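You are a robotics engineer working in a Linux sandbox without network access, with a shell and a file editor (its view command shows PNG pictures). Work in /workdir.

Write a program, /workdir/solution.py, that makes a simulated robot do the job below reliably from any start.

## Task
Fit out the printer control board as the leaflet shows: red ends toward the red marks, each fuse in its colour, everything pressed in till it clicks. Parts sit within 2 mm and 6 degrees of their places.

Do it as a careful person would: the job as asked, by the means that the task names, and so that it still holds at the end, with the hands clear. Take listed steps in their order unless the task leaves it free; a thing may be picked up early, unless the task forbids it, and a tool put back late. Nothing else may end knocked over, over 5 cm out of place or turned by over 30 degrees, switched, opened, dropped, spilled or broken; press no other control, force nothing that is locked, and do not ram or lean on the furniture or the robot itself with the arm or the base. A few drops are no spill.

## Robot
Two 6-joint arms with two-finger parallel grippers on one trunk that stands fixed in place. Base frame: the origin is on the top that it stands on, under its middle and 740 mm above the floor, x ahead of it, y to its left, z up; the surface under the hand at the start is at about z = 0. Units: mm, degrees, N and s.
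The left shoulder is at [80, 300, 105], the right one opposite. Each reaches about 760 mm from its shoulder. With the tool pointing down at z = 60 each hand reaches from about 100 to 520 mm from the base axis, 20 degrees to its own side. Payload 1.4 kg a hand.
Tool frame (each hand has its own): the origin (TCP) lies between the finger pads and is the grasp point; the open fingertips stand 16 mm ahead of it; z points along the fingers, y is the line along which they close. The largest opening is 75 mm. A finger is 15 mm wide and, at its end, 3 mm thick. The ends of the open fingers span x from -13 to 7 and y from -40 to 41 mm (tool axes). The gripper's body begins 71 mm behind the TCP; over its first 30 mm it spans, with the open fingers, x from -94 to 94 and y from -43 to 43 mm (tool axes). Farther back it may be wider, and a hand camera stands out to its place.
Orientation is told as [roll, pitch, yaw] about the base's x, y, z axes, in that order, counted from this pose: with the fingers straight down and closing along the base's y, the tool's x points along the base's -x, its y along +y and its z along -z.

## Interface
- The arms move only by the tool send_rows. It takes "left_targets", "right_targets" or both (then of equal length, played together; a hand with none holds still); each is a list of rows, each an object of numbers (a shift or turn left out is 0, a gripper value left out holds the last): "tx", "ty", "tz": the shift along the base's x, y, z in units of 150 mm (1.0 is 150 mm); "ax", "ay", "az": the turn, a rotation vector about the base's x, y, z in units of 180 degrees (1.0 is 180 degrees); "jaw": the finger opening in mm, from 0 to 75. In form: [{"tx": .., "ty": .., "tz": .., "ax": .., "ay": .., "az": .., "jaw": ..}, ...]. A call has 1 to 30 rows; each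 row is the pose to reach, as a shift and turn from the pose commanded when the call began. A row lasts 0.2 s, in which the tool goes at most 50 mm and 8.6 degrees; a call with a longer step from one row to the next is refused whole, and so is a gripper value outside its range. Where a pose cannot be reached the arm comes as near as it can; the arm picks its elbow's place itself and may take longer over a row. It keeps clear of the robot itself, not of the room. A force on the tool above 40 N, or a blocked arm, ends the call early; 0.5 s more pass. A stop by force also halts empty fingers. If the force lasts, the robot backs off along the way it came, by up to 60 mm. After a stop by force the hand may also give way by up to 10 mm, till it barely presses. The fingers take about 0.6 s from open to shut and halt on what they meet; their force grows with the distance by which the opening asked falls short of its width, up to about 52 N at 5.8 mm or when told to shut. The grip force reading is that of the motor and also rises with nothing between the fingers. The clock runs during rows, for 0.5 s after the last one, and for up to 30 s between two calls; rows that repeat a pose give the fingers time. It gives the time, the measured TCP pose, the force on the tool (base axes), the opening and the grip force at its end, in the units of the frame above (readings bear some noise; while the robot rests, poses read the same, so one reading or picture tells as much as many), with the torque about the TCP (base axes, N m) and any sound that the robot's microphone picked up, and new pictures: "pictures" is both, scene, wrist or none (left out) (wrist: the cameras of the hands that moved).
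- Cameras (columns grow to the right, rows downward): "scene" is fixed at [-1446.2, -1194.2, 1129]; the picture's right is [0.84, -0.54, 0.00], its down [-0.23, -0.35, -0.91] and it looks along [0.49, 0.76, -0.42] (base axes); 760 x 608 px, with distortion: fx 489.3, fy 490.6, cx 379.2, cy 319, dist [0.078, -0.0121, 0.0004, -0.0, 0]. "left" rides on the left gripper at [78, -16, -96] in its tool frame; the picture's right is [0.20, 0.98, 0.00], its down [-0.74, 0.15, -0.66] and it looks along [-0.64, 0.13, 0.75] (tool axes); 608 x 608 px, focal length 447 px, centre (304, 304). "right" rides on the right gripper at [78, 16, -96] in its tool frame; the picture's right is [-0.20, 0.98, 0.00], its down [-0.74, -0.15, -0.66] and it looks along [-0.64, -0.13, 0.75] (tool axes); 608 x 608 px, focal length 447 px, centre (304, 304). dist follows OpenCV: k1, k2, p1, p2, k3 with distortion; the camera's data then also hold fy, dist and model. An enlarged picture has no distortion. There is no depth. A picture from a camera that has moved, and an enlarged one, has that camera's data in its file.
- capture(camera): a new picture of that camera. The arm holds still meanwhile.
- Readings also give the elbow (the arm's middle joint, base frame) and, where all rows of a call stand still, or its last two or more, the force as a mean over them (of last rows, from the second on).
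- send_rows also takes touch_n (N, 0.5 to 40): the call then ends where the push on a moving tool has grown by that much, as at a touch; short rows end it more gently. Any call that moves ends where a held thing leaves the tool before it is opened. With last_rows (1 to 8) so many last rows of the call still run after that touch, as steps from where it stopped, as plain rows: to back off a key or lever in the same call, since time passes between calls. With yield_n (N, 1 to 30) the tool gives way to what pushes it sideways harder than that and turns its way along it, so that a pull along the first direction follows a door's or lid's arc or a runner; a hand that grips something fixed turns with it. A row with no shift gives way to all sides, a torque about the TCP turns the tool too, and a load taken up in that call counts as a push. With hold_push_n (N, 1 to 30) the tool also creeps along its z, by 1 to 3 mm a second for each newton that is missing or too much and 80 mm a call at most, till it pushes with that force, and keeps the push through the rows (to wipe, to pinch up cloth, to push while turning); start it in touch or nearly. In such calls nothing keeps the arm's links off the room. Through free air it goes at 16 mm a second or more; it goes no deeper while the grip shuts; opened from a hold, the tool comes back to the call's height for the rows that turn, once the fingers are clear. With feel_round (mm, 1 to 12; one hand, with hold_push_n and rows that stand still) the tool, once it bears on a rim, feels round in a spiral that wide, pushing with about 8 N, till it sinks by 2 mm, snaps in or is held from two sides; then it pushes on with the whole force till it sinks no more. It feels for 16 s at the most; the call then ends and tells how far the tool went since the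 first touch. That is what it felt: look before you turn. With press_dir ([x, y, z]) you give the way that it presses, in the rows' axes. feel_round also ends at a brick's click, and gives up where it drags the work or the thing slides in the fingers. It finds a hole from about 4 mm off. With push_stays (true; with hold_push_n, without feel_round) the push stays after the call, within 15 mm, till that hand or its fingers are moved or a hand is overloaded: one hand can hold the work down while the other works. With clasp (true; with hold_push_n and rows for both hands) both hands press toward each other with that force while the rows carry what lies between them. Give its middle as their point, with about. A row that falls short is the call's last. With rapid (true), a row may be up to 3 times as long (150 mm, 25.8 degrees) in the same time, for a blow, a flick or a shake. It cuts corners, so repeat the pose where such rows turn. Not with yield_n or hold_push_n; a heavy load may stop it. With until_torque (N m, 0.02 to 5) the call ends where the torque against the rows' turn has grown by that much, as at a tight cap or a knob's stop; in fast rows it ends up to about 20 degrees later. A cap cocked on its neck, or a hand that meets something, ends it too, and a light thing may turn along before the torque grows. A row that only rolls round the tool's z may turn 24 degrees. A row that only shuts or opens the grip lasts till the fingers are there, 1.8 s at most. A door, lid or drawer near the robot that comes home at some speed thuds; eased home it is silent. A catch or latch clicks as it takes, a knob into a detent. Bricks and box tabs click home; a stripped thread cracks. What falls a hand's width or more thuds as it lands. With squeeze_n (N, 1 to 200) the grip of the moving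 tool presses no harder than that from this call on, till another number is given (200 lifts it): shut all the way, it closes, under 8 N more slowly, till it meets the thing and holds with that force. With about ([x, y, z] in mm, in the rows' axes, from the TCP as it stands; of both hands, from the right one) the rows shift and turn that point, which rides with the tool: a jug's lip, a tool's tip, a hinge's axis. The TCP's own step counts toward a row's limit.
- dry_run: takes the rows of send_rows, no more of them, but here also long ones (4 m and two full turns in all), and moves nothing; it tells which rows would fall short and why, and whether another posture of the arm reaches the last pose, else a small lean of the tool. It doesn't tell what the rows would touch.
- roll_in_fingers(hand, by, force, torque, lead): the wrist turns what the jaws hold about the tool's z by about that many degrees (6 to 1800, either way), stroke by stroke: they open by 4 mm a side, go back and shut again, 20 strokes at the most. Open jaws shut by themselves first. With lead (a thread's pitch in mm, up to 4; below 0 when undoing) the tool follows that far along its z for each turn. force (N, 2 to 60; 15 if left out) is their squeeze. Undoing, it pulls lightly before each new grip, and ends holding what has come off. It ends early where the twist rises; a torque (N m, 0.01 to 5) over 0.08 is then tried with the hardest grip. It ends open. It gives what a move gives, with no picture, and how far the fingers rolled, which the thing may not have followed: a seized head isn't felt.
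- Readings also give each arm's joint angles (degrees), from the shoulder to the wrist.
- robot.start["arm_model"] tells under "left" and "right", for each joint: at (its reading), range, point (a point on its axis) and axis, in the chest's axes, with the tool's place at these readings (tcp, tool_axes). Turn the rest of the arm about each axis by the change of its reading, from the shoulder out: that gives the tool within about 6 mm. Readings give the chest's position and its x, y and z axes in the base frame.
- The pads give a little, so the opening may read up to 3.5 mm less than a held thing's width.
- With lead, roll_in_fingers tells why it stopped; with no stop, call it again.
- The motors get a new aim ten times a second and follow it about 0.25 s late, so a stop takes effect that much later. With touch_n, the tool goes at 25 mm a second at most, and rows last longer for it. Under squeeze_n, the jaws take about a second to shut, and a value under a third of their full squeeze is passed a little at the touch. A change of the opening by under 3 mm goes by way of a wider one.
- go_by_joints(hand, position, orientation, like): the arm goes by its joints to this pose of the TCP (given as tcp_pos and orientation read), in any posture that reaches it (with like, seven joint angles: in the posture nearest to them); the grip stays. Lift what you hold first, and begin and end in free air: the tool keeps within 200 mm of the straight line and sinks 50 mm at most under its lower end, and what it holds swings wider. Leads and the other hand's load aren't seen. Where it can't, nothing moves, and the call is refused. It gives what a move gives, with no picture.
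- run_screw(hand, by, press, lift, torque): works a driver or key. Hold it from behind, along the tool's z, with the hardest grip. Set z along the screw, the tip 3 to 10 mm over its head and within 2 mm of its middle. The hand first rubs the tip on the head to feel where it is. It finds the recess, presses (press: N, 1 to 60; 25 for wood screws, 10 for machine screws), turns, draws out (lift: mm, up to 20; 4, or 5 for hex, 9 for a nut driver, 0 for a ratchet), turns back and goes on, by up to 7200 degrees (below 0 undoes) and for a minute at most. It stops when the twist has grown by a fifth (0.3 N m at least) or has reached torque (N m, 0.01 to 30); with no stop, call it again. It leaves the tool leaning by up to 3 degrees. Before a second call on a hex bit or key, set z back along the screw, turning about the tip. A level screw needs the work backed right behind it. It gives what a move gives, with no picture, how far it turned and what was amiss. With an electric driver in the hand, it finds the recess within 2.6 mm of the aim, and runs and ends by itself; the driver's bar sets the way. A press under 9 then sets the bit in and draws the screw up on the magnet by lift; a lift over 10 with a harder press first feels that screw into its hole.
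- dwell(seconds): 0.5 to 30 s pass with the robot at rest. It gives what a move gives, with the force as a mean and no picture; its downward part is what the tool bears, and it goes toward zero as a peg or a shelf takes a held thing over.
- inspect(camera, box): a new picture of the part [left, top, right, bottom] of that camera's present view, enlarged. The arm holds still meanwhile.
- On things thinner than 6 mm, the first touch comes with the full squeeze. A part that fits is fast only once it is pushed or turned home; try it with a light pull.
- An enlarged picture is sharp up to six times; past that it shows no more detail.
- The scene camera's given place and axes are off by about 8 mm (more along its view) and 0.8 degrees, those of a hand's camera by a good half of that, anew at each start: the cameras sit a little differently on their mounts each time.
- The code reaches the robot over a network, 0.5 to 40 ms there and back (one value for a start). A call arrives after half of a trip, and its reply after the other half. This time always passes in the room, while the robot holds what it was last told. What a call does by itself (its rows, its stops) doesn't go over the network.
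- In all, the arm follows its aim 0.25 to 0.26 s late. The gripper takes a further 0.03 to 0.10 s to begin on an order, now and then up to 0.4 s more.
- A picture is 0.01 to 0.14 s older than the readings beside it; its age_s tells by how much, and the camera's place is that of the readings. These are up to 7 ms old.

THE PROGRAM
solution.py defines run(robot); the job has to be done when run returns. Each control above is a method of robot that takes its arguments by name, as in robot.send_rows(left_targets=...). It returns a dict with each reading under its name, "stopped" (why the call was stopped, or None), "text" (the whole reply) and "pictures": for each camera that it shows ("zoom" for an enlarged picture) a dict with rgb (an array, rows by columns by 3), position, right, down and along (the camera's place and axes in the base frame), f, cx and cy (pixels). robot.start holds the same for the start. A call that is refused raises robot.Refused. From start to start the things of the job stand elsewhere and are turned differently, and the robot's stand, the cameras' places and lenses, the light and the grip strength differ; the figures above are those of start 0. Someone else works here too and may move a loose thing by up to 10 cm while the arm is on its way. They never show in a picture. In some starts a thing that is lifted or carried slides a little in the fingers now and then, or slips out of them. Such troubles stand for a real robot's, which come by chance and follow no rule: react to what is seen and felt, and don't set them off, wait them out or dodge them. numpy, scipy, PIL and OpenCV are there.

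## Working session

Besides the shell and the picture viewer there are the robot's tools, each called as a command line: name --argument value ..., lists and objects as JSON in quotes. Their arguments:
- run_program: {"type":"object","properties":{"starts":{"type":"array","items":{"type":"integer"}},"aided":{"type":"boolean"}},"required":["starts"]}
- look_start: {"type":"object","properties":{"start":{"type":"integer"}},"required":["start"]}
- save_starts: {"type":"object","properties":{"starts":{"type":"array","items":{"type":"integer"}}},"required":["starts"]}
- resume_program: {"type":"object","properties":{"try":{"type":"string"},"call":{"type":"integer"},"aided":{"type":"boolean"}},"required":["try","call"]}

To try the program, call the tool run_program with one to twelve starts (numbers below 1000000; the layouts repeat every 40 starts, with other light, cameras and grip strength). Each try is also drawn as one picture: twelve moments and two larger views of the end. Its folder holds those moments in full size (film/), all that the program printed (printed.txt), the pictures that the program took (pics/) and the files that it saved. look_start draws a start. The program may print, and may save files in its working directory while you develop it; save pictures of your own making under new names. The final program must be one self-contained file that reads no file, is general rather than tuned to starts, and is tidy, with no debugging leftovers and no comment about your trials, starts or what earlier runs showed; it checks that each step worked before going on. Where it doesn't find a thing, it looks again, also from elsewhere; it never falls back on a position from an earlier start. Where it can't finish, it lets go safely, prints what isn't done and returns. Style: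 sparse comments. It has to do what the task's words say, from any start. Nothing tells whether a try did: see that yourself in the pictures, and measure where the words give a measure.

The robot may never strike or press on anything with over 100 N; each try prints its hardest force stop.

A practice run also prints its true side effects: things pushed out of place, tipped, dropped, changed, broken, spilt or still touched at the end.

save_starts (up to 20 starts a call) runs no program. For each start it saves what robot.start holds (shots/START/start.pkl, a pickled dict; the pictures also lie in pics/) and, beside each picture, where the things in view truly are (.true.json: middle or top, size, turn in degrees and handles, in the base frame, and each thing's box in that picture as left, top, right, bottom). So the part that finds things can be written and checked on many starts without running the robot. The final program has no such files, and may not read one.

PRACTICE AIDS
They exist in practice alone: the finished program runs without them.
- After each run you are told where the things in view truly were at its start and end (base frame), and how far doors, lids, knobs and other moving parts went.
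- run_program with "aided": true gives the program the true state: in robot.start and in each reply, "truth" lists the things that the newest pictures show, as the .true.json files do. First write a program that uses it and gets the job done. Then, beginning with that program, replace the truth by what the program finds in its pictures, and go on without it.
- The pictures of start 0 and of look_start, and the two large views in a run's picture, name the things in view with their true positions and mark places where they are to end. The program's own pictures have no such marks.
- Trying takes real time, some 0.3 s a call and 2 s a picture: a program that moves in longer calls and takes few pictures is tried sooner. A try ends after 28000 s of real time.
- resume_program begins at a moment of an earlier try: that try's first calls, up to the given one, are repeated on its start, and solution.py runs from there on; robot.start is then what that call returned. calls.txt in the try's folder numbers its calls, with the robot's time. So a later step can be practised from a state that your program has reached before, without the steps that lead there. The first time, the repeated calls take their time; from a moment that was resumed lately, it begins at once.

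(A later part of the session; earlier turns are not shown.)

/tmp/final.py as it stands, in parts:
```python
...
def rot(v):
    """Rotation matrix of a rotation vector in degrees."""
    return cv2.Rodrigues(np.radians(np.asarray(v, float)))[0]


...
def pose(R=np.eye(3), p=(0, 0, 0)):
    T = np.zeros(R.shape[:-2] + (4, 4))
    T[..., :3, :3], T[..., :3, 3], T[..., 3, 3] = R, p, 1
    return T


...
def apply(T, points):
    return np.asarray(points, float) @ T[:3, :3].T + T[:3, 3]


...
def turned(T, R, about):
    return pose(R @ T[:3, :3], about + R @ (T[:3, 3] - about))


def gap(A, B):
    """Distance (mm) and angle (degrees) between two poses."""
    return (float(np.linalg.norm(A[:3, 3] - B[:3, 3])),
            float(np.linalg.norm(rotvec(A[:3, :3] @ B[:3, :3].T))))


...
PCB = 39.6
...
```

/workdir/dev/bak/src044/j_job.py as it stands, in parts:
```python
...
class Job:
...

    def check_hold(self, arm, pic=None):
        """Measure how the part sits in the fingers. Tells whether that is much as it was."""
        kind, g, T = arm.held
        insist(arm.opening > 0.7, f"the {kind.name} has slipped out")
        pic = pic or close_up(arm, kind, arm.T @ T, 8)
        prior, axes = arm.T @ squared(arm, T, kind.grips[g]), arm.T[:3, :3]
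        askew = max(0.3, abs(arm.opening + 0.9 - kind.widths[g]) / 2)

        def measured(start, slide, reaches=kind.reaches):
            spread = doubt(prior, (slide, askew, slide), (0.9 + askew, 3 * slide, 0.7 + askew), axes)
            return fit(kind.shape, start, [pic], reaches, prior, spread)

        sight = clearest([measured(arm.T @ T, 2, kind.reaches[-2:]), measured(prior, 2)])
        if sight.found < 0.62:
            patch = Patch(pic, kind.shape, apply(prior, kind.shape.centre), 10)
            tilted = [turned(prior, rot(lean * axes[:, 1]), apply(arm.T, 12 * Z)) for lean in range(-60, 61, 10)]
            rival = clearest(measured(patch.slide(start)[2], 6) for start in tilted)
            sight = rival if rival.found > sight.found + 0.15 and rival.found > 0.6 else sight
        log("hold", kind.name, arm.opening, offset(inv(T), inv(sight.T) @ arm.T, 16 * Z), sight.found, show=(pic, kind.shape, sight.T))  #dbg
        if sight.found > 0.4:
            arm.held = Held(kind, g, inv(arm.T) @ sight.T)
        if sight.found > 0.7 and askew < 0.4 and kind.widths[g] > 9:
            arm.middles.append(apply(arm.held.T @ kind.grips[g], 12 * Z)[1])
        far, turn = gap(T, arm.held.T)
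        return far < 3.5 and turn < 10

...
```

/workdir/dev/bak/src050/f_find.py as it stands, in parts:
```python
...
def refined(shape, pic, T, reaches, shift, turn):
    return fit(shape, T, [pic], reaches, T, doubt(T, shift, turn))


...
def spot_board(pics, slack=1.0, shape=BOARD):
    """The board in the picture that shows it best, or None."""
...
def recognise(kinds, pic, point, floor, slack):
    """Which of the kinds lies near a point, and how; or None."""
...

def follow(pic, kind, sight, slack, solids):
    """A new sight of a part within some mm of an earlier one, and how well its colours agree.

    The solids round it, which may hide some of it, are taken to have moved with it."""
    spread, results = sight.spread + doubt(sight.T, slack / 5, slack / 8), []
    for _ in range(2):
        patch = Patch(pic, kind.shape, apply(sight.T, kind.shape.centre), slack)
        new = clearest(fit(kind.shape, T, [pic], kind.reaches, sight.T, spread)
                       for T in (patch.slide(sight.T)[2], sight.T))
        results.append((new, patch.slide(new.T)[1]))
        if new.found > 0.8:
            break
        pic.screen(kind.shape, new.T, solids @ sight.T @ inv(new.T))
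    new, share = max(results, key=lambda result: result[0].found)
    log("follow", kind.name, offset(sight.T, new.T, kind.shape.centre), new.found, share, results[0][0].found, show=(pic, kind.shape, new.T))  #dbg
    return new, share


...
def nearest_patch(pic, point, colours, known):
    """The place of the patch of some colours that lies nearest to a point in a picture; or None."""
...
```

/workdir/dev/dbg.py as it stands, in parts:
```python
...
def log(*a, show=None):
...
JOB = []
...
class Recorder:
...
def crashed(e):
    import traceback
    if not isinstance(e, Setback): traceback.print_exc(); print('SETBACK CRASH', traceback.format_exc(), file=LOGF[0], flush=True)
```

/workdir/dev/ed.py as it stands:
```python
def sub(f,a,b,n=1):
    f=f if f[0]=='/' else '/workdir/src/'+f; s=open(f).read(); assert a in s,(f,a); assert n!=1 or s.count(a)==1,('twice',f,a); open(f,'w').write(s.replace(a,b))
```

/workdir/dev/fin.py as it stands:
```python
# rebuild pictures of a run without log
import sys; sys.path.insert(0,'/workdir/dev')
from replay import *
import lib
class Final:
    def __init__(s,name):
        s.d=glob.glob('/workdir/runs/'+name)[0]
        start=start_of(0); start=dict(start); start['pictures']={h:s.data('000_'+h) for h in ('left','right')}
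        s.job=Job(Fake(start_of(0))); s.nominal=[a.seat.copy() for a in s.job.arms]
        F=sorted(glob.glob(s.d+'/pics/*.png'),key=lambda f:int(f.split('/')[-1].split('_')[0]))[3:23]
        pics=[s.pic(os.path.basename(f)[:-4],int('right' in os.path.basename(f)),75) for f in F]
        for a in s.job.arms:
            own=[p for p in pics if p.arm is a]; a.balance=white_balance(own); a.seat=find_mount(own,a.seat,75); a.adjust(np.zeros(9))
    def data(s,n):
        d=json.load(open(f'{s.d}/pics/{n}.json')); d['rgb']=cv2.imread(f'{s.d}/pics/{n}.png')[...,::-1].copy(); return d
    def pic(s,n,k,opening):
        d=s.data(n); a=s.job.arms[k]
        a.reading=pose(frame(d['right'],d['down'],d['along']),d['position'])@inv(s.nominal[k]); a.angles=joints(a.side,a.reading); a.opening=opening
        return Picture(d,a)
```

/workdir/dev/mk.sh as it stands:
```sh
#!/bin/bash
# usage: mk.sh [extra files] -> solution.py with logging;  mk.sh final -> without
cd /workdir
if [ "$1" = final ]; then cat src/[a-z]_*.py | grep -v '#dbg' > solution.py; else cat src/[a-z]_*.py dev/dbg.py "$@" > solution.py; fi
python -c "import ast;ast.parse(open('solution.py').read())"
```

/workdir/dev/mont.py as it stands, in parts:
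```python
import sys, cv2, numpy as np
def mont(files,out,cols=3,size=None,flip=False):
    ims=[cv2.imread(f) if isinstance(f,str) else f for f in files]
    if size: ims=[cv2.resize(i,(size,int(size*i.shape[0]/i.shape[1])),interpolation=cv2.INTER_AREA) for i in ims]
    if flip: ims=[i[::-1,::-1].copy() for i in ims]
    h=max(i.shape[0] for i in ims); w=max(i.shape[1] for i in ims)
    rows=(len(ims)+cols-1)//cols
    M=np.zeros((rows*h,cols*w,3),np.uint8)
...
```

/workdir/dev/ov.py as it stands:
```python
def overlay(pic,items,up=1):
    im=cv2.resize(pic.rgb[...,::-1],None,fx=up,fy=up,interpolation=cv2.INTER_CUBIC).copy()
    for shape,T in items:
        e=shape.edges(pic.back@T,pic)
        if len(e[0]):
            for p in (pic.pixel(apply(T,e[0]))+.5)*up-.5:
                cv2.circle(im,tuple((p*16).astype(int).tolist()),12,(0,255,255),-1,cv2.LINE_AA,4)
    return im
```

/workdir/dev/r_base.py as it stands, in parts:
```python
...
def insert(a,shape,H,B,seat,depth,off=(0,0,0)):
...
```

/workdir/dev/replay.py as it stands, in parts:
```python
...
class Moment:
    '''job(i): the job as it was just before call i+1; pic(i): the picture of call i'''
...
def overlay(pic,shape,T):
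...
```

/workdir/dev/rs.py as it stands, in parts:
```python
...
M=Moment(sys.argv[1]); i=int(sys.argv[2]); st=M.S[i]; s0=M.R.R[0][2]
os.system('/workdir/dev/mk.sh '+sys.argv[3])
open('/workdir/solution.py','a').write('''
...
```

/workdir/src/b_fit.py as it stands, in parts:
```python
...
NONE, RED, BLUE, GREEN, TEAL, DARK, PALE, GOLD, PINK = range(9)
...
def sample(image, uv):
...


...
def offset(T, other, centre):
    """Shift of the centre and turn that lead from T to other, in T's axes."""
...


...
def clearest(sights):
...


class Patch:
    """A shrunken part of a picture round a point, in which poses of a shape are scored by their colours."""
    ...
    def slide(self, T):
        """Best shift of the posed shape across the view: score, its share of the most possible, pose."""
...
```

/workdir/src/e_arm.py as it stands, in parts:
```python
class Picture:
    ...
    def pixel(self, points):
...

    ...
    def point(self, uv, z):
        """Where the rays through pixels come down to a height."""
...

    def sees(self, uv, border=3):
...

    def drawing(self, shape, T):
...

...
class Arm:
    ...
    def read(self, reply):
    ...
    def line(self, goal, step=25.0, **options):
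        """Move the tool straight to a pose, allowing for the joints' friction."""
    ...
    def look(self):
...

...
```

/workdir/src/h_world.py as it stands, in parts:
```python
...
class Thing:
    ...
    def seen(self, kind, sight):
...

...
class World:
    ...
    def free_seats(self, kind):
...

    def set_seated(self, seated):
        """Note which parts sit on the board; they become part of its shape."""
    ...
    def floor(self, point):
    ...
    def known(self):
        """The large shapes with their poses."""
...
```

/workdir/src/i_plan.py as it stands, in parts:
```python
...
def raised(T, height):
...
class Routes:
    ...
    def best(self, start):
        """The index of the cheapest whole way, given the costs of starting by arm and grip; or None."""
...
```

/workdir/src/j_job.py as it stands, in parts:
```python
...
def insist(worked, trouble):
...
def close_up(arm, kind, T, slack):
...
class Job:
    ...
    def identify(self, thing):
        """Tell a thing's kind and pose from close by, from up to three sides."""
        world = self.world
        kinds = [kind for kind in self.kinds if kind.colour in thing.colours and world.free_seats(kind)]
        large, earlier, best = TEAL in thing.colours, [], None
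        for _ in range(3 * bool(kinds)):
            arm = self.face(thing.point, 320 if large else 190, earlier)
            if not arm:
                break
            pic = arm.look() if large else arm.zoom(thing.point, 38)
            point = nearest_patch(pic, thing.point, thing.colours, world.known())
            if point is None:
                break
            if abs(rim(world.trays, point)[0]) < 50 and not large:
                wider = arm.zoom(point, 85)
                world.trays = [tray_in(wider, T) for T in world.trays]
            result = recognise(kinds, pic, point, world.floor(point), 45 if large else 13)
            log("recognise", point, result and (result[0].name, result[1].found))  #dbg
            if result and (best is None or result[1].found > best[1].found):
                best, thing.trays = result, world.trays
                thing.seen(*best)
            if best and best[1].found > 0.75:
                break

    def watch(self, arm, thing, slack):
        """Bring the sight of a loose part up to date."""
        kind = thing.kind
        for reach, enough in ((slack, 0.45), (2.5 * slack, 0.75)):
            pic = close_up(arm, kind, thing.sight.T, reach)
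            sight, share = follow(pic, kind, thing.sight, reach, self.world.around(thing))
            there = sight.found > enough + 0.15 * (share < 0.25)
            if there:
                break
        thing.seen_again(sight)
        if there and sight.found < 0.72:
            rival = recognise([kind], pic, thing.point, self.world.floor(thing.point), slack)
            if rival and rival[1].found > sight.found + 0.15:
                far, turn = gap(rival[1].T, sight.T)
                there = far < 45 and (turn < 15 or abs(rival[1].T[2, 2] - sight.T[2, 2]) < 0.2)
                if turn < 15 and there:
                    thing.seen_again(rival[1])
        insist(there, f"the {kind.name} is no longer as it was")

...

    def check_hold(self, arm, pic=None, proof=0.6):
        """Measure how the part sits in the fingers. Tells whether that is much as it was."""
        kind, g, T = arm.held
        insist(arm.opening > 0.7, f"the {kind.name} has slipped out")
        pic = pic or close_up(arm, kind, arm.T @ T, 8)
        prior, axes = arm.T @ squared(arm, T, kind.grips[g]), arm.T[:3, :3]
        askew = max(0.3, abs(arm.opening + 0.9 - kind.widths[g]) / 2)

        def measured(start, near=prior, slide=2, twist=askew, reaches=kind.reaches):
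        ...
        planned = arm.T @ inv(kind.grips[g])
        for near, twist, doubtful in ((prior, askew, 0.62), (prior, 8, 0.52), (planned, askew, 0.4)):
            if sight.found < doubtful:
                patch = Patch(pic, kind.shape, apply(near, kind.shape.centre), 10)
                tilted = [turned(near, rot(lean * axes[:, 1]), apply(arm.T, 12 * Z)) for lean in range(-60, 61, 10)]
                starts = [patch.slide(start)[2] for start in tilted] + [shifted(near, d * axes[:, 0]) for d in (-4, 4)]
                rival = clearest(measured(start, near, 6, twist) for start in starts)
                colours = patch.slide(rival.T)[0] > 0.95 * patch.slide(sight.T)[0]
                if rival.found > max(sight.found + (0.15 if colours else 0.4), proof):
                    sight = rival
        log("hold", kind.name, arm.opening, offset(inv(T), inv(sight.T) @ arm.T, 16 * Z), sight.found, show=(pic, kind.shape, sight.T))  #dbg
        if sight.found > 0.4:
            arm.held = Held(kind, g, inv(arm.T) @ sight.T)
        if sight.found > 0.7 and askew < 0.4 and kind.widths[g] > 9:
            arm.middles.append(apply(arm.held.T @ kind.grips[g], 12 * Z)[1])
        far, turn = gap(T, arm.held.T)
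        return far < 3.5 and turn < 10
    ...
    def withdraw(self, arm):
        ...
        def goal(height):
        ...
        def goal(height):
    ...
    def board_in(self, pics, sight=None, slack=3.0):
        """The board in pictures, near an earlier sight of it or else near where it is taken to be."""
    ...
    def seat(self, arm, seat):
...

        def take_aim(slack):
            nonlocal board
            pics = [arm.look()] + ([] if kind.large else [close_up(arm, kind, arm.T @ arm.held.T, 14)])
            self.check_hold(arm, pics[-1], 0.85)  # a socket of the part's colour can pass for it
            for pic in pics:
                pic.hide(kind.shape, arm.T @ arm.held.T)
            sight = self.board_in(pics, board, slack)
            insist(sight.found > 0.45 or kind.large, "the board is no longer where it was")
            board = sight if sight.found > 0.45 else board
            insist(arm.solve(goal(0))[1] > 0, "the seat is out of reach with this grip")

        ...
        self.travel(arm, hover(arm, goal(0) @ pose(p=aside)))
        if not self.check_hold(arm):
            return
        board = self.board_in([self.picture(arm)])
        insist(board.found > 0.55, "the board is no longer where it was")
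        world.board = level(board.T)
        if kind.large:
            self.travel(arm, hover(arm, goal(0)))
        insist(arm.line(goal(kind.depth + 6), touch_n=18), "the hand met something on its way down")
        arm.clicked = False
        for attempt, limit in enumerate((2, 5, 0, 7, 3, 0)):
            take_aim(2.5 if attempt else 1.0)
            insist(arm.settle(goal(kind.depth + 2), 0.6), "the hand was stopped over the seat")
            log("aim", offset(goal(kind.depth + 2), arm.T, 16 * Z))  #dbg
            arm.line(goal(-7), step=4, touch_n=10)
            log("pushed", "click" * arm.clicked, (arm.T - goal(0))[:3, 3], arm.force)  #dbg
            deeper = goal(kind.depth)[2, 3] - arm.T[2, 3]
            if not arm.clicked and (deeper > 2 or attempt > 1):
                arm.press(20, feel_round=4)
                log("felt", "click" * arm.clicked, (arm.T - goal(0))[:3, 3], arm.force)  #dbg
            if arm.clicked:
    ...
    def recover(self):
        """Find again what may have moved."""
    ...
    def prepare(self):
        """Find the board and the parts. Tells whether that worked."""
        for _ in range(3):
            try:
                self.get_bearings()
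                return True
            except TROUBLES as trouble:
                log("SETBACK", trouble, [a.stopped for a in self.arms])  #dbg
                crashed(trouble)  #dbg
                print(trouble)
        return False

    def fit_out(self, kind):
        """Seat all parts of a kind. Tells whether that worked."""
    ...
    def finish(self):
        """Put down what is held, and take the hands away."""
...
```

View /tmp/m.png

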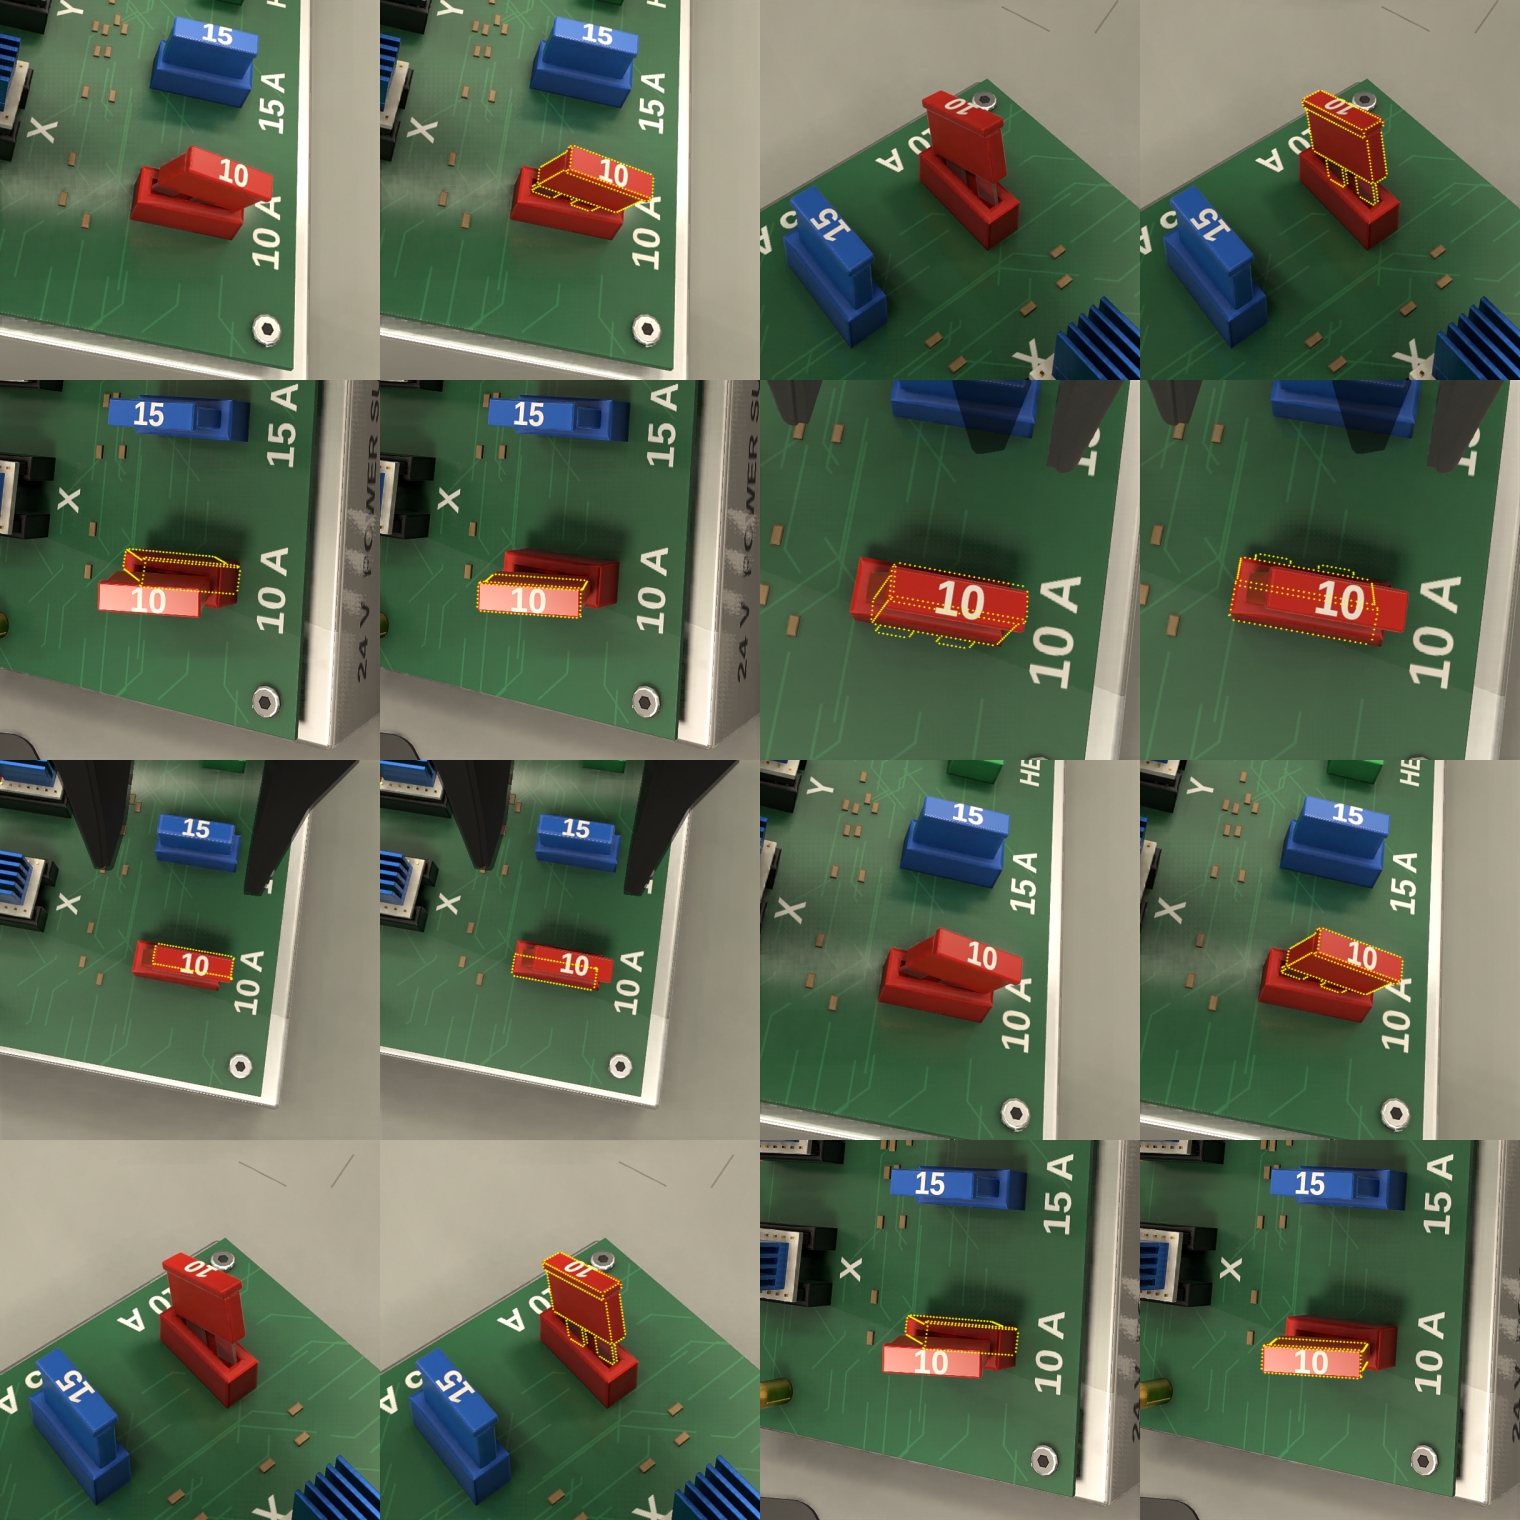

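```bash
cd /workdir; cat dev/ed.py; cat > /tmp/e1.py <<'E'
import sys; sys.path.insert(0,'/workdir/dev')
from ed import sub
J='/workdir/src/j_job.py'
sub(J,'def check_hold(self, arm, pic=None, proof=0.6):','def check_hold(self, arm, pic=None):')
sub(J,'max(sight.found + (0.15 if colours else 0.4), proof)','max(sight.found + (0.15 if colours else 0.4), 0.6)')
sub(J,'''        def take_aim(slack):
            nonlocal board
            pics = [arm.look()] + ([] if kind.large else [close_up(arm, kind, arm.T @ arm.held.T, 14)])
            self.check_hold(arm, pics[-1], 0.85)  # a socket of the part's colour can pass for it
            for pic in pics:
''','''        def come_down():
            insist(arm.line(goal(kind.depth + 6), touch_n=18), "the hand met something on its way down")

        def pictures():
            return [arm.look()] + ([] if kind.large else [close_up(arm, kind, arm.T @ arm.held.T, 14)])

        def take_aim(pics, slack):
            nonlocal board
            for pic in pics:
''')
sub(J,'''        insist(arm.line(goal(kind.depth + 6), touch_n=18), "the hand met something on its way down")
        arm.clicked = False
        for attempt, limit in enumerate((2, 5, 0, 7, 3, 0)):
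            take_aim(2.5 if attempt else 1.0)
''','''        come_down()
        arm.clicked = False
        for attempt, limit in enumerate((2, 5, 0, 7, 3, 0)):
            held, pics = arm.held, pictures()
            self.check_hold(arm, pics[-1])
            far, turn = gap(held.T, arm.held.T)
            if far > 1.5 or turn > 4:  # a socket of the part's colour can pass for it, so look from higher up
                log("SECOND LOOK", far, turn)  #dbg
                arm.held = held
                self.withdraw(arm)
                if not self.check_hold(arm):
                    return
                come_down()
                pics = pictures()
            take_aim(pics, 2.5 if attempt else 1.0)
''')
sub(J,'''            result = recognise(kinds, pic, point, world.floor(point), 45 if large else 13)
            log("recognise", point, result and (result[0].name, result[1].found))  #dbg
            if result and (best is None or result[1].found > best[1].found):
                best, thing.trays = result, world.trays
                thing.seen(*best)
            if best and best[1].found > 0.75:
                break
''','''            results = [recognise(kinds, pic, point, world.floor(point), 45 if large else 13)]
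            results += [askew(kind, pic, self.board_in([pic]).T @ seat) for kind in kinds
                        for seat in world.free_seats(kind) if np.hypot(*((world.board @ seat)[:2, 3] - point[:2])) < 20]
            log("recognise", point, [result and (result[0].name, result[1].found) for result in results])  #dbg
            for result in results:
                if result and (best is None or result[1].found > best[1].found):
                    best, thing.trays = result, world.trays
                    thing.seen(*best)
            if best and best[1].found > 0.75:
                break
''')
sub('/workdir/src/f_find.py','''def follow(pic, kind, sight, slack, solids):''','''def askew(kind, pic, seat):
    """The kind and sight of a part that stands in a seat without being home; or None."""
    starts = [turned(raised(seat, 3), rot(lean * axis), apply(seat, 6 * Z))
              for axis in seat[:3, :2].T for lean in (-24, -12, 12, 24)]
    sight = clearest(refined(kind.shape, pic, T, kind.reaches, 2, 8) for T in starts)
    return (kind, sight) if sight.found > 0.6 else None


def follow(pic, kind, sight, slack, solids):''')
E
python /tmp/e1.py; grep -n "askew" src/*.py; cat dev/rs.py; cat dev/tr_aside.py
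```

```text
def sub(f,a,b,n=1):
    f=f if f[0]=='/' else '/workdir/src/'+f; s=open(f).read(); assert a in s,(f,a); assert n!=1 or s.count(a)==1,('twice',f,a); open(f,'w').write(s.replace(a,b))
src/f_find.py:195:def askew(kind, pic, seat):
src/j_job.py:221:            results += [askew(kind, pic, self.board_in([pic]).T @ seat) for kind in kinds
src/j_job.py:282:        askew = max(0.3, abs(arm.opening + 0.9 - kind.widths[g]) / 2)
src/j_job.py:284:        def measured(start, near=prior, slide=2, twist=askew, reaches=kind.reaches):
src/j_job.py:285:            spread = doubt(near, (slide, askew, slide), (0.9 + twist, 3 * slide, 0.7 + twist), axes)
src/j_job.py:290:        for near, twist, doubtful in ((prior, askew, 0.62), (prior, 8, 0.52), (planned, askew, 0.4)):
src/j_job.py:302:        if sight.found > 0.7 and askew < 0.4 and kind.widths[g] > 9:
# rs.py RUN call script : solution.py that resumes with the job's state; script defines trial(job)
import sys,pickle,base64,glob,os
from replay import *
M=Moment(sys.argv[1]); i=int(sys.argv[2]); st=M.S[i]; s0=M.R.R[0][2]
os.system('/workdir/dev/mk.sh '+sys.argv[3])
open('/workdir/solution.py','a').write('''
import base64, types
def run(robot):
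    st, s0 = pickle.loads(base64.b64decode(%r))
    robot = Recorder(robot); now = robot.start; robot.start = s0; CALLS[0] = %d
    job = Job(robot); restore(job, st); JOB.append(job)
    for a in job.arms: a.read(now)
    trial(job)
'''%(base64.b64encode(pickle.dumps((st,s0))),i))

def trial(job):
    for kind in job.kinds:
        if not job.fit_out(kind):
            break
    job.finish()
    print([kind.name for kind in job.kinds for _ in job.world.free_seats(kind)])
```

```bash
cd /workdir; sed -i 's/def askew(kind/def perched(kind/' src/f_find.py; sed -i 's/\[askew(kind, pic/[perched(kind, pic/' src/j_job.py; cat > /tmp/t5.py <<'E'
import sys; sys.path.insert(0,'/workdir/dev')
from replay import *
import lib, collections
os.chdir('/tmp'); lib.log=lambda *a,**k: None; R=collections.defaultdict(list); ims=[]
for d in sorted(glob.glob('/workdir/runs/049*'))[:8]:
    M=Moment(os.path.basename(d))
    for l in open(d+'/log.txt'):
        if ' confirm ' in l:
            pic=M.pic(int(l.split()[0])); j=M.j; B=j.board_in([pic])
            for kind in j.kinds[:5]:
                for seat in j.world.free_seats(kind):
                    T=B.T@seat
                    if pic.sees(pic.pixel(apply(T,kind.shape.corners.reshape(-1,3)))).mean()>0.9:
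                        r=perched(kind,pic,T); p=nearest_patch(pic,apply(T,kind.shape.centre),{kind.colour},[(j.world.shape,j.world.board)])
                        near=p is not None and np.hypot(*(p[:2]-T[:2,3]))<20
                        R[kind.name].append((round(r[1].found,2) if r else 0,near))
for k,v in R.items(): print(k,len(v),[x for x in v if x[0] or x[1]])
E
OMP_NUM_THREADS=1 python /tmp/t5.py
cat > dev/tr_perch.py <<'E'


def run(robot):
    global BOARD
    robot = Recorder(robot); start = dict(robot.start); pics = {}
    for h in ('left', 'right'):
        r = robot.send_rows(**{h + '_targets': [{}]}); start.update(r)
        pics[h] = robot.capture(camera=h)['pictures'][h]
    start['pictures'] = pics; robot.start = start
    job = Job(robot); JOB.append(job); w = job.world; K = job.kinds
    w.set_seated([(K[0], s) for s in K[0].seats] + [(K[1], K[1].seats[0])])
    BOARD = w.shape; spot_board.__defaults__ = (1.0, w.shape)
    job.prepare()
    log('THINGS', [(t.kind.name, t.point) for t in w.things])
    if not any(t.kind is K[2] for t in w.things):
        job.lost.append((apply(w.board @ K[2].seats[0], K[2].shape.centre), K[2])); job.recover()
    print(job.fit_out(K[2]))
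    job.finish()
E
dev/mk.sh dev/tr_perch.py
```

```text
stepper driver 32 []
blue fuse 1 [(np.float64(0.7), False)]
red fuse 9 [(np.float64(0.75), False), (np.float64(0.76), False)]
terminal block 2 []
wireless module 2 []
```

```bash
cd /workdir; cat > /tmp/t5.py <<'E'
import sys; sys.path.insert(0,'/workdir/dev')
from replay import *
import lib, collections
os.chdir('/tmp'); lib.log=lambda *a,**k: None; n=0; ims=[]
for d in sorted(glob.glob('/workdir/runs/04[679]*')):
    M=Moment(os.path.basename(d))
    for l in open(d+'/log.txt'):
        if ' confirm ' in l:
            pic=M.pic(int(l.split()[0])); j=M.j
            for kind in j.kinds[1:4]:
                for seat in j.world.free_seats(kind):
                    T=j.world.board@seat
                    if pic.sees(pic.pixel(apply(T,kind.shape.corners.reshape(-1,3)))).mean()>0.9:
                        T=j.board_in([pic]).T@seat; r=perched(kind,pic,T); n+=1
                        if r:
                            s=r[1]; print(kind.name,round(s.found,2),offset(T,s.T,kind.shape.centre),round(Patch(pic,kind.shape,apply(s.T,kind.shape.centre),0).slide(s.T)[1],2)); ims.append(overlay(pic,kind.shape,s.T))
print(n); mont(ims[:12],'/tmp/m.png',4,350,True)
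E
OMP_NUM_THREADS=1 python /tmp/t5.py
```

```text
red fuse 0.78 [  2.56   3.19   1.21 -27.16   2.66   8.03] 0.91
red fuse 0.74 [  1.82   4.74  -0.   -27.64   5.27   7.84] 0.83
red fuse 0.77 [ 2.41 -3.17  1.25 26.98  1.06 -7.66] 0.92
red fuse 0.81 [-0.82 -0.61  3.39 -7.83 20.84 -0.58] 0.88
red fuse 0.8 [ 2.75 -2.02  1.53 26.7   3.83 -8.06] 0.9
red fuse 0.82 [ 2.66 -2.57  1.21 28.43  3.6  -8.61] 0.88
red fuse 0.67 [  1.97   3.41   1.32 -27.28  -4.78   6.34] 0.62
red fuse 0.79 [ -0.05   2.86   2.59 -23.01   0.53   2.3 ] 0.84
red fuse 0.82 [ 2.27 -0.08  2.44 16.73  2.55 -4.45] 0.85
red fuse 0.68 [ 1.98 -3.87  0.28 25.8   5.6  -7.1 ] 0.78
red fuse 0.84 [ 2.55 -3.06  1.17 25.57  2.33 -7.37] 0.92
red fuse 0.78 [ 2.4  -2.91  1.15 27.31  1.07 -7.59] 0.92
red fuse 0.78 [ 2.56 -2.19  1.55 28.28  2.02 -8.34] 0.9
red fuse 0.75 [  0.08   2.51   2.42 -29.97   2.07   3.36] 0.84
blue fuse 0.7 [-1.27 -2.6   2.46 23.44 -1.76  0.87] -0.03
red fuse 0.75 [  0.09   2.28   2.54 -28.39   1.75   3.11] 0.84
red fuse 0.76 [ -0.12   2.75   2.39 -31.63   2.91   3.27] 0.85
red fuse 0.88 [ 2.47 -1.31  1.8  -9.67 -0.22  2.45] 0.91
red fuse 0.65 [ 2.7  -3.26  1.29 34.11  3.83 -8.61] 0.86
62
```

View /tmp/m.png

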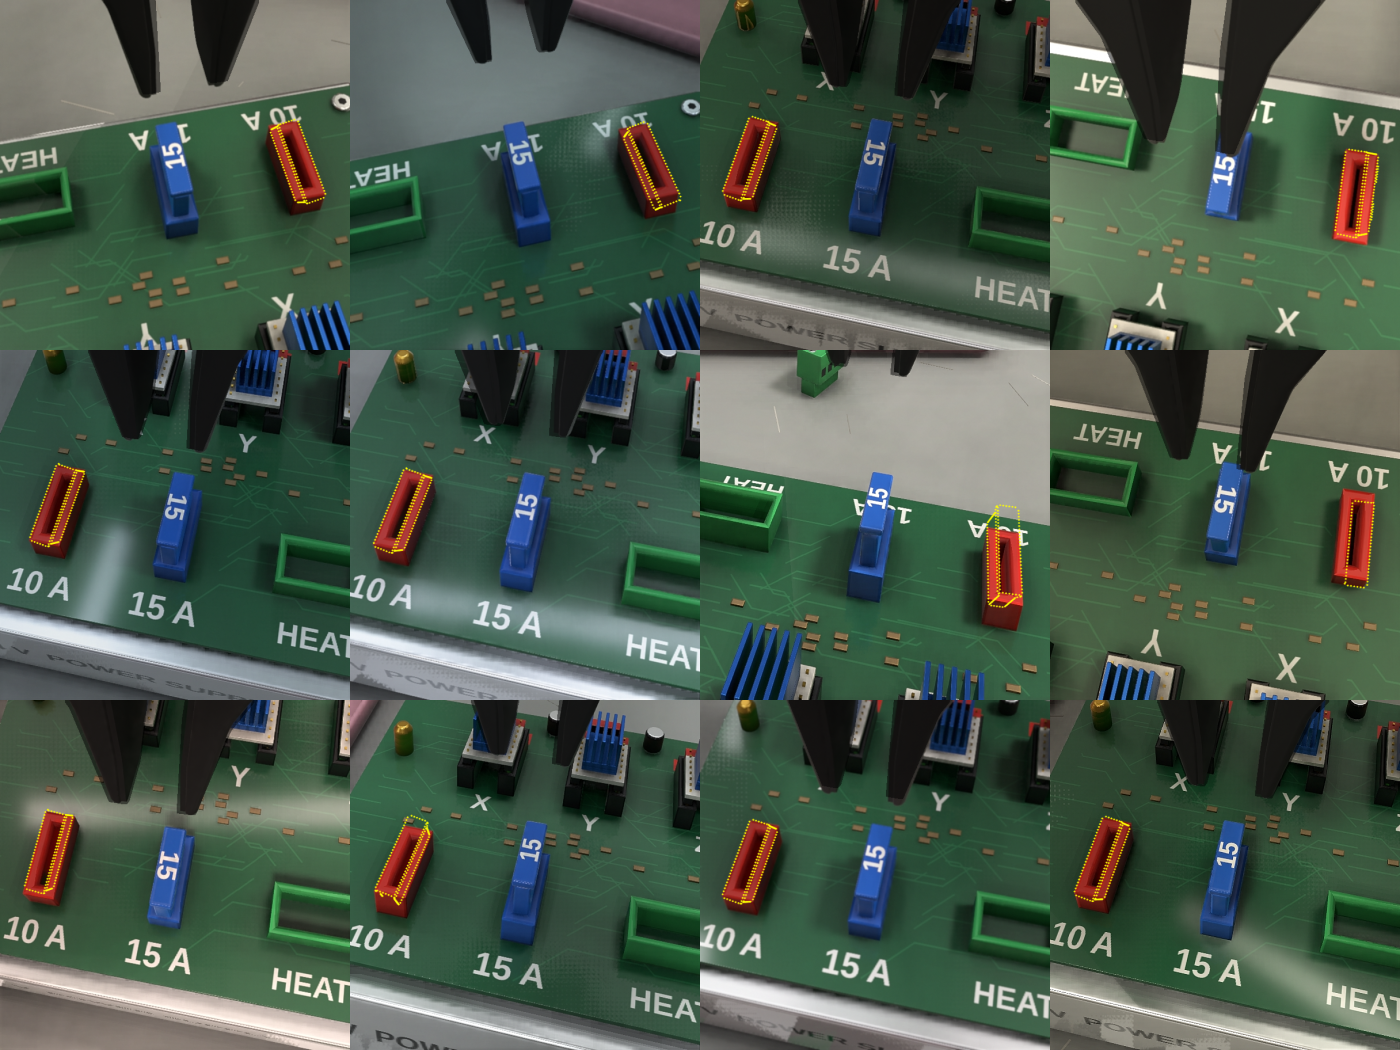

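```bash
cd /workdir; cat > /tmp/e2.py <<'E'
import sys; sys.path.insert(0,'/workdir/dev')
from ed import sub
J='/workdir/src/j_job.py'
s=open(J).read(); a=s.index('            results = [recognise(kinds, pic, point, world.floor'); b=s.index('            if best and best[1].found > 0.75:')
s=s[:a]+'''            result = self.make_out(kinds, pic, point, 45 if large else 13)
            log("recognise", point, result and (result[0].name, result[1].found))  #dbg
            if result and (best is None or result[1].found > best[1].found):
                best, thing.trays = result, world.trays
                thing.seen(*best)
'''+s[b:]
open(J,'w').write(s)
sub(J,'''    def watch(self, arm, thing, slack):''','''    def make_out(self, kinds, pic, point, slack):
        """The kind and sight of the part that a coloured patch belongs to, be it askew in a seat; or None."""
        world = self.world
        result = recognise(kinds, pic, point, world.floor(point), slack)
        seats = [(kind, seat) for kind in kinds if not kind.large for seat in world.free_seats(kind)
                 if np.linalg.norm((world.board @ seat)[:2, 3] - point[:2]) < 20]
        if not seats:
            return result
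        board, uv = self.board_in([pic]).T, pic.pixel(point)[None, None]
        results = filter(None, [result] + [perched(kind, pic, board @ seat) for kind, seat in seats])
        covering = [(kind, sight) for kind, sight in results if sample(pic.drawing(kind.shape, sight.T), uv).any()]
        return max(covering, key=lambda result: result[1].found, default=None)

    def watch(self, arm, thing, slack):''')
E
python /tmp/e2.py; cat > /tmp/t4.py <<'E'
import sys; sys.path.insert(0,'/workdir/dev')
from fin import *
os.chdir('/tmp')
F=Final('050_start434'); j=F.job; kind=j.kinds[2]; w=j.world
lib.log=lambda *a,**k: None
w.set_seated([(j.kinds[0],s) for s in j.kinds[0].seats]+[(j.kinds[1],j.kinds[1].seats[0])])
B=[spot_board([F.pic(n,k,75)],4,w.shape) for n,k in (('441_left',0),('445_right',1))]
for n,k in (('452_zoom',0),('454_zoom',0),('458_zoom',1),('475_zoom',0),('477_zoom',0),('480_zoom',1)):
    pic=F.pic(n,k,75)
    s=clearest(refined(w.shape,pic,B[k]@pose(p=(a,b,0)),(6,4,3,2,1.5,1),4,1) for a in (-6,0,6) for b in (-6,0,6))
    w.board=s.T; seat=s.T@kind.seats[0]; point=nearest_patch(pic,apply(seat,kind.shape.centre),{RED},w.known())
    r=j.make_out([kind,j.kinds[4]],pic,point,13)
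    print(n,point-seat[:3,3],r and (r[0].name,round(r[1].found,2),offset(seat,r[1].T,kind.shape.centre)))
E
OMP_NUM_THREADS=1 python /tmp/t4.py; dev/mk.sh dev/tr_perch.py
```

```text
452_zoom [ 5.21 -8.09  9.48] ('red fuse', np.float64(0.75), array([-0.5 , -1.6 ,  2.57, 19.5 , -5.14,  1.66]))
454_zoom [-8.8  -9.21  9.48] ('red fuse', np.float64(0.66), array([-0.83, -1.16,  3.42, 18.94, -5.34,  0.93]))
Traceback (most recent call last):
  File "/tmp/t4.py", line 12, in <module>
    r=j.make_out([kind,j.kinds[4]],pic,point,13)
  File "<string>", line 1767, in make_out
  File "<string>", line 1174, in floor
  File "<string>", line 53, in apply
ValueError: matmul: Input operand 0 does not have enough dimensions (has 0, gufunc core with signature (n?,k),(k,m?)->(n?,m?) requires 1)
```

```bash
cd /workdir; cat > /tmp/e3.py <<'E'
import sys; sys.path.insert(0,'/workdir/dev')
from ed import sub
sub('j_job.py','''            if point is None:
                break
''','''            if point is None and world.floor(thing.point) < PCB:
                break
            if point is None:  # from this side it may not stand out from a socket
                continue
''')
E
python /tmp/e3.py; sed -i 's/    r=j.make_out/    if point is None: print(n,None); continue\n    r=j.make_out/' /tmp/t4.py; OMP_NUM_THREADS=1 python /tmp/t4.py; dev/mk.sh dev/tr_perch.py
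```

```text
452_zoom [ 5.21 -8.09  9.48] ('red fuse', np.float64(0.75), array([-0.5 , -1.6 ,  2.57, 19.5 , -5.14,  1.66]))
454_zoom [-8.8  -9.21  9.48] ('red fuse', np.float64(0.66), array([-0.83, -1.16,  3.42, 18.94, -5.34,  0.93]))
458_zoom None
475_zoom [ 5.12 -7.98  9.48] ('red fuse', np.float64(0.75), array([-0.38, -1.58,  2.47, 18.35, -5.14,  1.2 ]))
477_zoom [-8.79 -9.46  9.48] ('red fuse', np.float64(0.63), array([-0.89, -1.39,  3.23, 18.66, -5.13,  1.06]))
480_zoom None
```

resume_program --try "050_start434" --call 400

```text
start 434: the program ran to its end; ended at 968 s after 163 calls; force stops 0; side effects: none; picture: runs/051_start434/film.png
truly, at the start (base frame, mm): control board middle [222.0, 145.0, 25.0], turned -7.0 degrees; stepper driver middle [576.0, 357.0, 11.0], turned -10.0 degrees; stepper driver middle [398.0, 222.0, 11.0], turned 2.0 degrees; wireless module middle [79.0, -40.0, 7.0], turned -150.0 degrees; fan bridge middle [415.0, -202.0, 25.0], turned -152.0 degrees; fuse tray middle [298.0, -185.0, 7.0], turned -90.0 degrees; driver tray middle [268.0, 456.0, 7.0], turned -97.0 degrees; control board leaflet middle [568.0, 110.0, 133.0], turned -90.0 degrees; label feeder middle [269.0, -610.0, 38.0], turned -90.0 degrees; shipping label middle [236.0, -610.0, 75.0], turned -90.0 degrees; cable clip packet middle [98.0, -575.0, 13.0], turned -86.0 degrees
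truly, at the end (base frame, mm): control board middle [221.0, 148.0, 25.0], turned -8.0 degrees; stepper driver middle [225.0, 169.0, 53.0], turned -9.0 degrees; stepper driver middle [159.0, 179.0, 53.0], turned -9.0 degrees; stepper driver middle [192.0, 174.0, 53.0], turned -8.0 degrees; red fuse middle [140.0, 132.0, 51.0], turned 172.0 degrees; blue fuse middle [172.0, 128.0, 51.0], turned 172.0 degrees; wireless module middle [79.0, -40.0, 7.0], turned -150.0 degrees; fan bridge middle [415.0, -202.0, 25.0], turned -152.0 degrees; driver tray middle [268.0, 456.0, 7.0], turned -97.0 degrees; shipping label middle [236.0, -610.0, 75.0], turned -90.0 degrees; label feeder middle [269.0, -610.0, 38.0], turned -90.0 degrees; cable clip packet middle [98.0, -575.0, 13.0], turned -86.0 degrees; fuse tray middle [298.0, -185.0, 7.0], turned -90.0 degrees; printed pulley middle [-2.0, -580.0, 13.0], turned -90.0 degrees; printed house middle [98.0, -670.0, 20.0], turned -96.0 degrees; printed cube middle [-2.0, -670.0, 18.0], turned -82.0 degrees
truly, parts that move: white carton left top flap turns from 90 (shut) to 0 (open) degrees: 0 at the start, 0 to 0 on the way, 0 at the end; white carton left wall turns from 90 (shut) to 0 (open) degrees: 2 at the start, 2 to 2 on the way, 2 at the end; white carton left bottom flap turns from 90 (shut) to 0 (open) degrees: 0 at the start, 0 to 0 on the way, 0 at the end; white carton front bottom flap turns from 90 (shut) to 0 (open) degrees: 0 at the start, 0 to 0 on the way, 0 at the end; white carton front top flap turns from 90 (shut) to 0 (open) degrees: 0 at the start, 0 to 0 on the way, 0 at the end
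True
```

```bash
cd /workdir; grep -v " view \| tray " runs/051_start434/log.txt | cut -c1-200 | tail -62
```

```text
50 t679 c15 rough board [210.4 136.3] -7.11 leaflet [454. 108.]
78 t777 c43 calibrated [234.2 142.7] -9.09 [0.7 0.5 0.9 0.9 1.7 0.4 0.8 0.2 4.5 1.5 1. ] [ 1.1 -0.1 -0.7 -3. 0.2 -0.9 0.3 -0.2 0.3] [-2.1 0.2 0.7 0.6 -0.5 0.6 0. 0. -0.1]
80 t783 c44 board [ 1.2 -0.3 1.1 0. -0.4 -0.4] 0.89
108 t881 c75 calibrated [235.4 143.6] -8.86 [0.7 0.3 0.7 2.2 0.7 0.6 1. 0.8 1.7 1.7 0.4 0.8] [ 0.9 -0.2 -0.7 -3. 0.3 -1. 0.4 -0.2 0.1] [-2.3 0.3 0.7 0.4 -0.5 0.8 0.1 0.3 -0.8]
108 t881 c77 leaflet [483. 99.] 0.00 trays ([285.6 453.9] [ 295.5 -195. ])
108 t881 c77 candidates (([161. -15.] {3}) ([384. 56.] {3}) ([ 90. -50.] {1}) ([136. 755.] {3}) ([251. -96.] {1}) ([ 411. -216.] {4}) ([300. 130.] {1}) ([ 92. -678.] {1}))
110 t889 c78 recognise [ 435.7 -180.3 30. ] (fan bridge 0.99)
110 t889 c78 identified [ 415. -212.9 26.7] (fan bridge [ 0. -0. 1.] -152.60 0.99)
113 t894 c78 identified [136.2 754.6 12. ] None
113 t894 c78 identified [299.9 129.6 12. ] None
115 t899 c79 recognise [389.2 61.6 12. ] (terminal block 0.94)
115 t899 c79 identified [387.8 62.2 11.6] (terminal block [0. 0. 1.] -124.34 0.94)
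118 t902 c79 recognise [161.6 -16.6 12. ] (terminal block 0.95)
118 t902 c79 identified [161.2 -15. 11.6] (terminal block [-0. -0. 1.] 44.57 0.95)
120 t903 c81 recognise [ 92.2 -51.3 12. ] (wireless module 0.95)
120 t903 c81 identified [ 86.1 -42. 7.7] (wireless module [0. 0. 1.] -151.27 0.95)
122 t906 c81 identified [251.1 -96.2 12. ] None
125 t912 c81 identified [ 92.3 -677.6 12. ] None
125 t912 c81 THINGS ((terminal block [161.2 -15. 11.6]) (terminal block [387.8 62.2 11.6]) (wireless module [ 86.1 -42. 7.7]) (fan bridge [ 415. -212.9 26.7]))
127 t918 c81 board [-0.4 1.4 0.1 0.2 0.1 0. ] 0.90
131 t925 c82 candidates (([154. 129.] {1}) ([122. 169.] {1}))
134 t934 c82 identified [121.9 168.8 12. ] None
136 t935 c84 board [ 0.8 -3.1 0.5 -0.3 -0.1 0. ] 0.86
136 t935 c84 recognise [158.9 123.8 53.6] None
138 t941 c87 board [-2.2 -3. -0.2 -0.1 0.1 -0.2] 0.89
138 t941 c87 recognise [146.4 118.1 53.6] (red fuse 0.89)
138 t941 c87 identified [150.1 126.9 53.9] (red fuse [0.1 0.3 0.9] -8.77 0.89)
138 t941 c87 PICK red fuse [150.1 126.9 53.9] left 5 5.00 0.09 [ 0.1 0.1 -1. ]
140 t945 c87 follow red fuse [ 1.7 1.6 -0.2 -0.4 0.9 0.3] 0.71 0.86 0.71
142 t948 c88 follow red fuse [0. 0. 0.4 0.2 0.1 0.1] 0.79 0.84 0.79
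144 t949 c88 follow red fuse [-0.3 -0.4 -0.6 -0.1 0.1 0. ] 0.82 0.77 0.82
144 t949 c88 down [0. 0.2 0.5] None
145 t950 c88 grasp red fuse 4.50 5.00 [-0.6 -0.4 0.8 0.1 0.4 0.3]
148 t952 c88 hold red fuse 4.50 [ 1. 0.1 0.1 0.6 -1.8 0.1] 0.86
148 t952 c88 STEP seat left 0.06 [-78. -27. 41.6]
150 t953 c88 hold red fuse 4.50 [ 0.1 -0. -0.2 -0.2 -0.2 -0. ] 0.76
151 t953 c88 board [-1. -2.8 -0.4 -0.2 0.1 0. ] 0.90
154 t956 c88 hold red fuse 4.50 [ 0.1 -0. -0.1 0.2 -0.1 -0. ] 0.76
154 t956 c89 board [-0.7 -1. 0. 0.1 -0. -0.1] 0.89
155 t957 c89 aim [-0.2 0.3 0.5 -0.1 -0.2 -0.3]
156 t958 c89 ! (heard: snap) stopped in row 4 (left hand): the force on the tool changed by as much as was asked; the commanded pose now lies on the row's line, as far along as the tool got
156 t958 c89 pushed click [0.8 1.4 1.4] [-2.2 1.7 -8.1]
157 t959 c89 home [ 0.6 1.7 -0.8] [-0.3 -1.5 14.2]
159 t962 c89 let go 10.50 [-0.1 0.6 2. ]
162 t964 c89 board [ 0.4 2.2 0.2 -0.1 0. -0.4] 0.91
162 t964 c89 confirm [-0.1 -0.1 0.1 -0.4 0.5 0. ] 0.64
```

```bash
cd /workdir; cat > /tmp/e4.py <<'E'
import sys; sys.path.insert(0,'/workdir/dev')
from ed import sub
sub('j_job.py','''                crashed(trouble)  #dbg
                patience, setbacks''','''                crashed(trouble)  #dbg
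                print(f"Setback: {trouble}")
                patience, setbacks''')
s=open('/workdir/src/j_job.py').read().replace('print(trouble)','print(f"Setback: {trouble}")'); open('/workdir/src/j_job.py','w').write(s)
E
python /tmp/e4.py; dev/mk.sh final; python dev/unused.py; diff dev/bak/final050.py solution.py; awk 'length>120' solution.py | wc -l; cp solution.py dev/bak/final052.py; cp -r src dev/bak/src052
```

```text
undefined set()
never read {'__init__', 'run'}
attrs never read set()
[] 2174
['    logs = np.log(rgb[(rgb.min(1) > 70) & (rgb.max(1) < 245)])']
886a887,894
> def perched(kind, pic, seat):
>     """The kind and sight of a part that stands in a seat without being home; or None."""
>     starts = [turned(raised(seat, 3), rot(lean * axis), apply(seat, 6 * Z))
>               for axis in seat[:3, :2].T for lean in (-24, -12, 12, 24)]
>     sight = clearest(refined(kind.shape, pic, T, kind.reaches, 2, 8) for T in starts)
>     return (kind, sight) if sight.found > 0.6 else None
> 
> 
1729c1737
<             if point is None:
---
>             if point is None and world.floor(thing.point) < PCB:
1730a1739,1740
>             if point is None:  # from this side it may not stand out from a socket
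>                 continue
1734c1744
<             result = recognise(kinds, pic, point, world.floor(point), 45 if large else 13)
---
>             result = self.make_out(kinds, pic, point, 45 if large else 13)
1740a1751,1763
>     def make_out(self, kinds, pic, point, slack):
>         """The kind and sight of the part that a coloured patch belongs to, be it askew in a seat; or None."""
>         world = self.world
>         result = recognise(kinds, pic, point, world.floor(point), slack)
>         seats = [(kind, seat) for kind in kinds if not kind.large for seat in world.free_seats(kind)
>                  if np.linalg.norm((world.board @ seat)[:2, 3] - point[:2]) < 20]
>         if not seats:
>             return result
>         board, uv = self.board_in([pic]).T, pic.pixel(point)[None, None]
>         results = filter(None, [result] + [perched(kind, pic, board @ seat) for kind, seat in seats])
>         covering = [(kind, sight) for kind, sight in results if sample(pic.drawing(kind.shape, sight.T), uv).any()]
>         return max(covering, key=lambda result: result[1].found, default=None)
> 
1784c1807
<     def check_hold(self, arm, pic=None, proof=0.6):
---
>     def check_hold(self, arm, pic=None):
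1805c1828
<                 if rival.found > max(sight.found + (0.15 if colours else 0.4), proof):
---
>                 if rival.found > max(sight.found + (0.15 if colours else 0.4), 0.6):
1993c2016,2022
<         def take_aim(slack):
---
>         def come_down():
>             insist(arm.line(goal(kind.depth + 6), touch_n=18), "the hand met something on its way down")
> 
>         def pictures():
>             return [arm.look()] + ([] if kind.large else [close_up(arm, kind, arm.T @ arm.held.T, 14)])
> 
>         def take_aim(pics, slack):
1995,1996d2023
<             pics = [arm.look()] + ([] if kind.large else [close_up(arm, kind, arm.T @ arm.held.T, 14)])
<             self.check_hold(arm, pics[-1], 0.85)  # a socket of the part's colour can pass for it
2013c2040
<         insist(arm.line(goal(kind.depth + 6), touch_n=18), "the hand met something on its way down")
---
>         come_down()
2016c2043,2053
<             take_aim(2.5 if attempt else 1.0)
---
>             held, pics = arm.held, pictures()
>             self.check_hold(arm, pics[-1])
>             far, turn = gap(held.T, arm.held.T)
>             if far > 1.5 or turn > 4:  # a socket of the part's colour can pass for it, so look from higher up
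>                 arm.held = held
>                 self.withdraw(arm)
>                 if not self.check_hold(arm):
>                     return
>                 come_down()
>                 pics = pictures()
>             take_aim(pics, 2.5 if attempt else 1.0)
2084c2121
<                 print(trouble)
---
>                 print(f"Setback: {trouble}")
2108a2146
>                 print(f"Setback: {trouble}")
2124c2162
<                 print(trouble)
---
>                 print(f"Setback: {trouble}")
0
```

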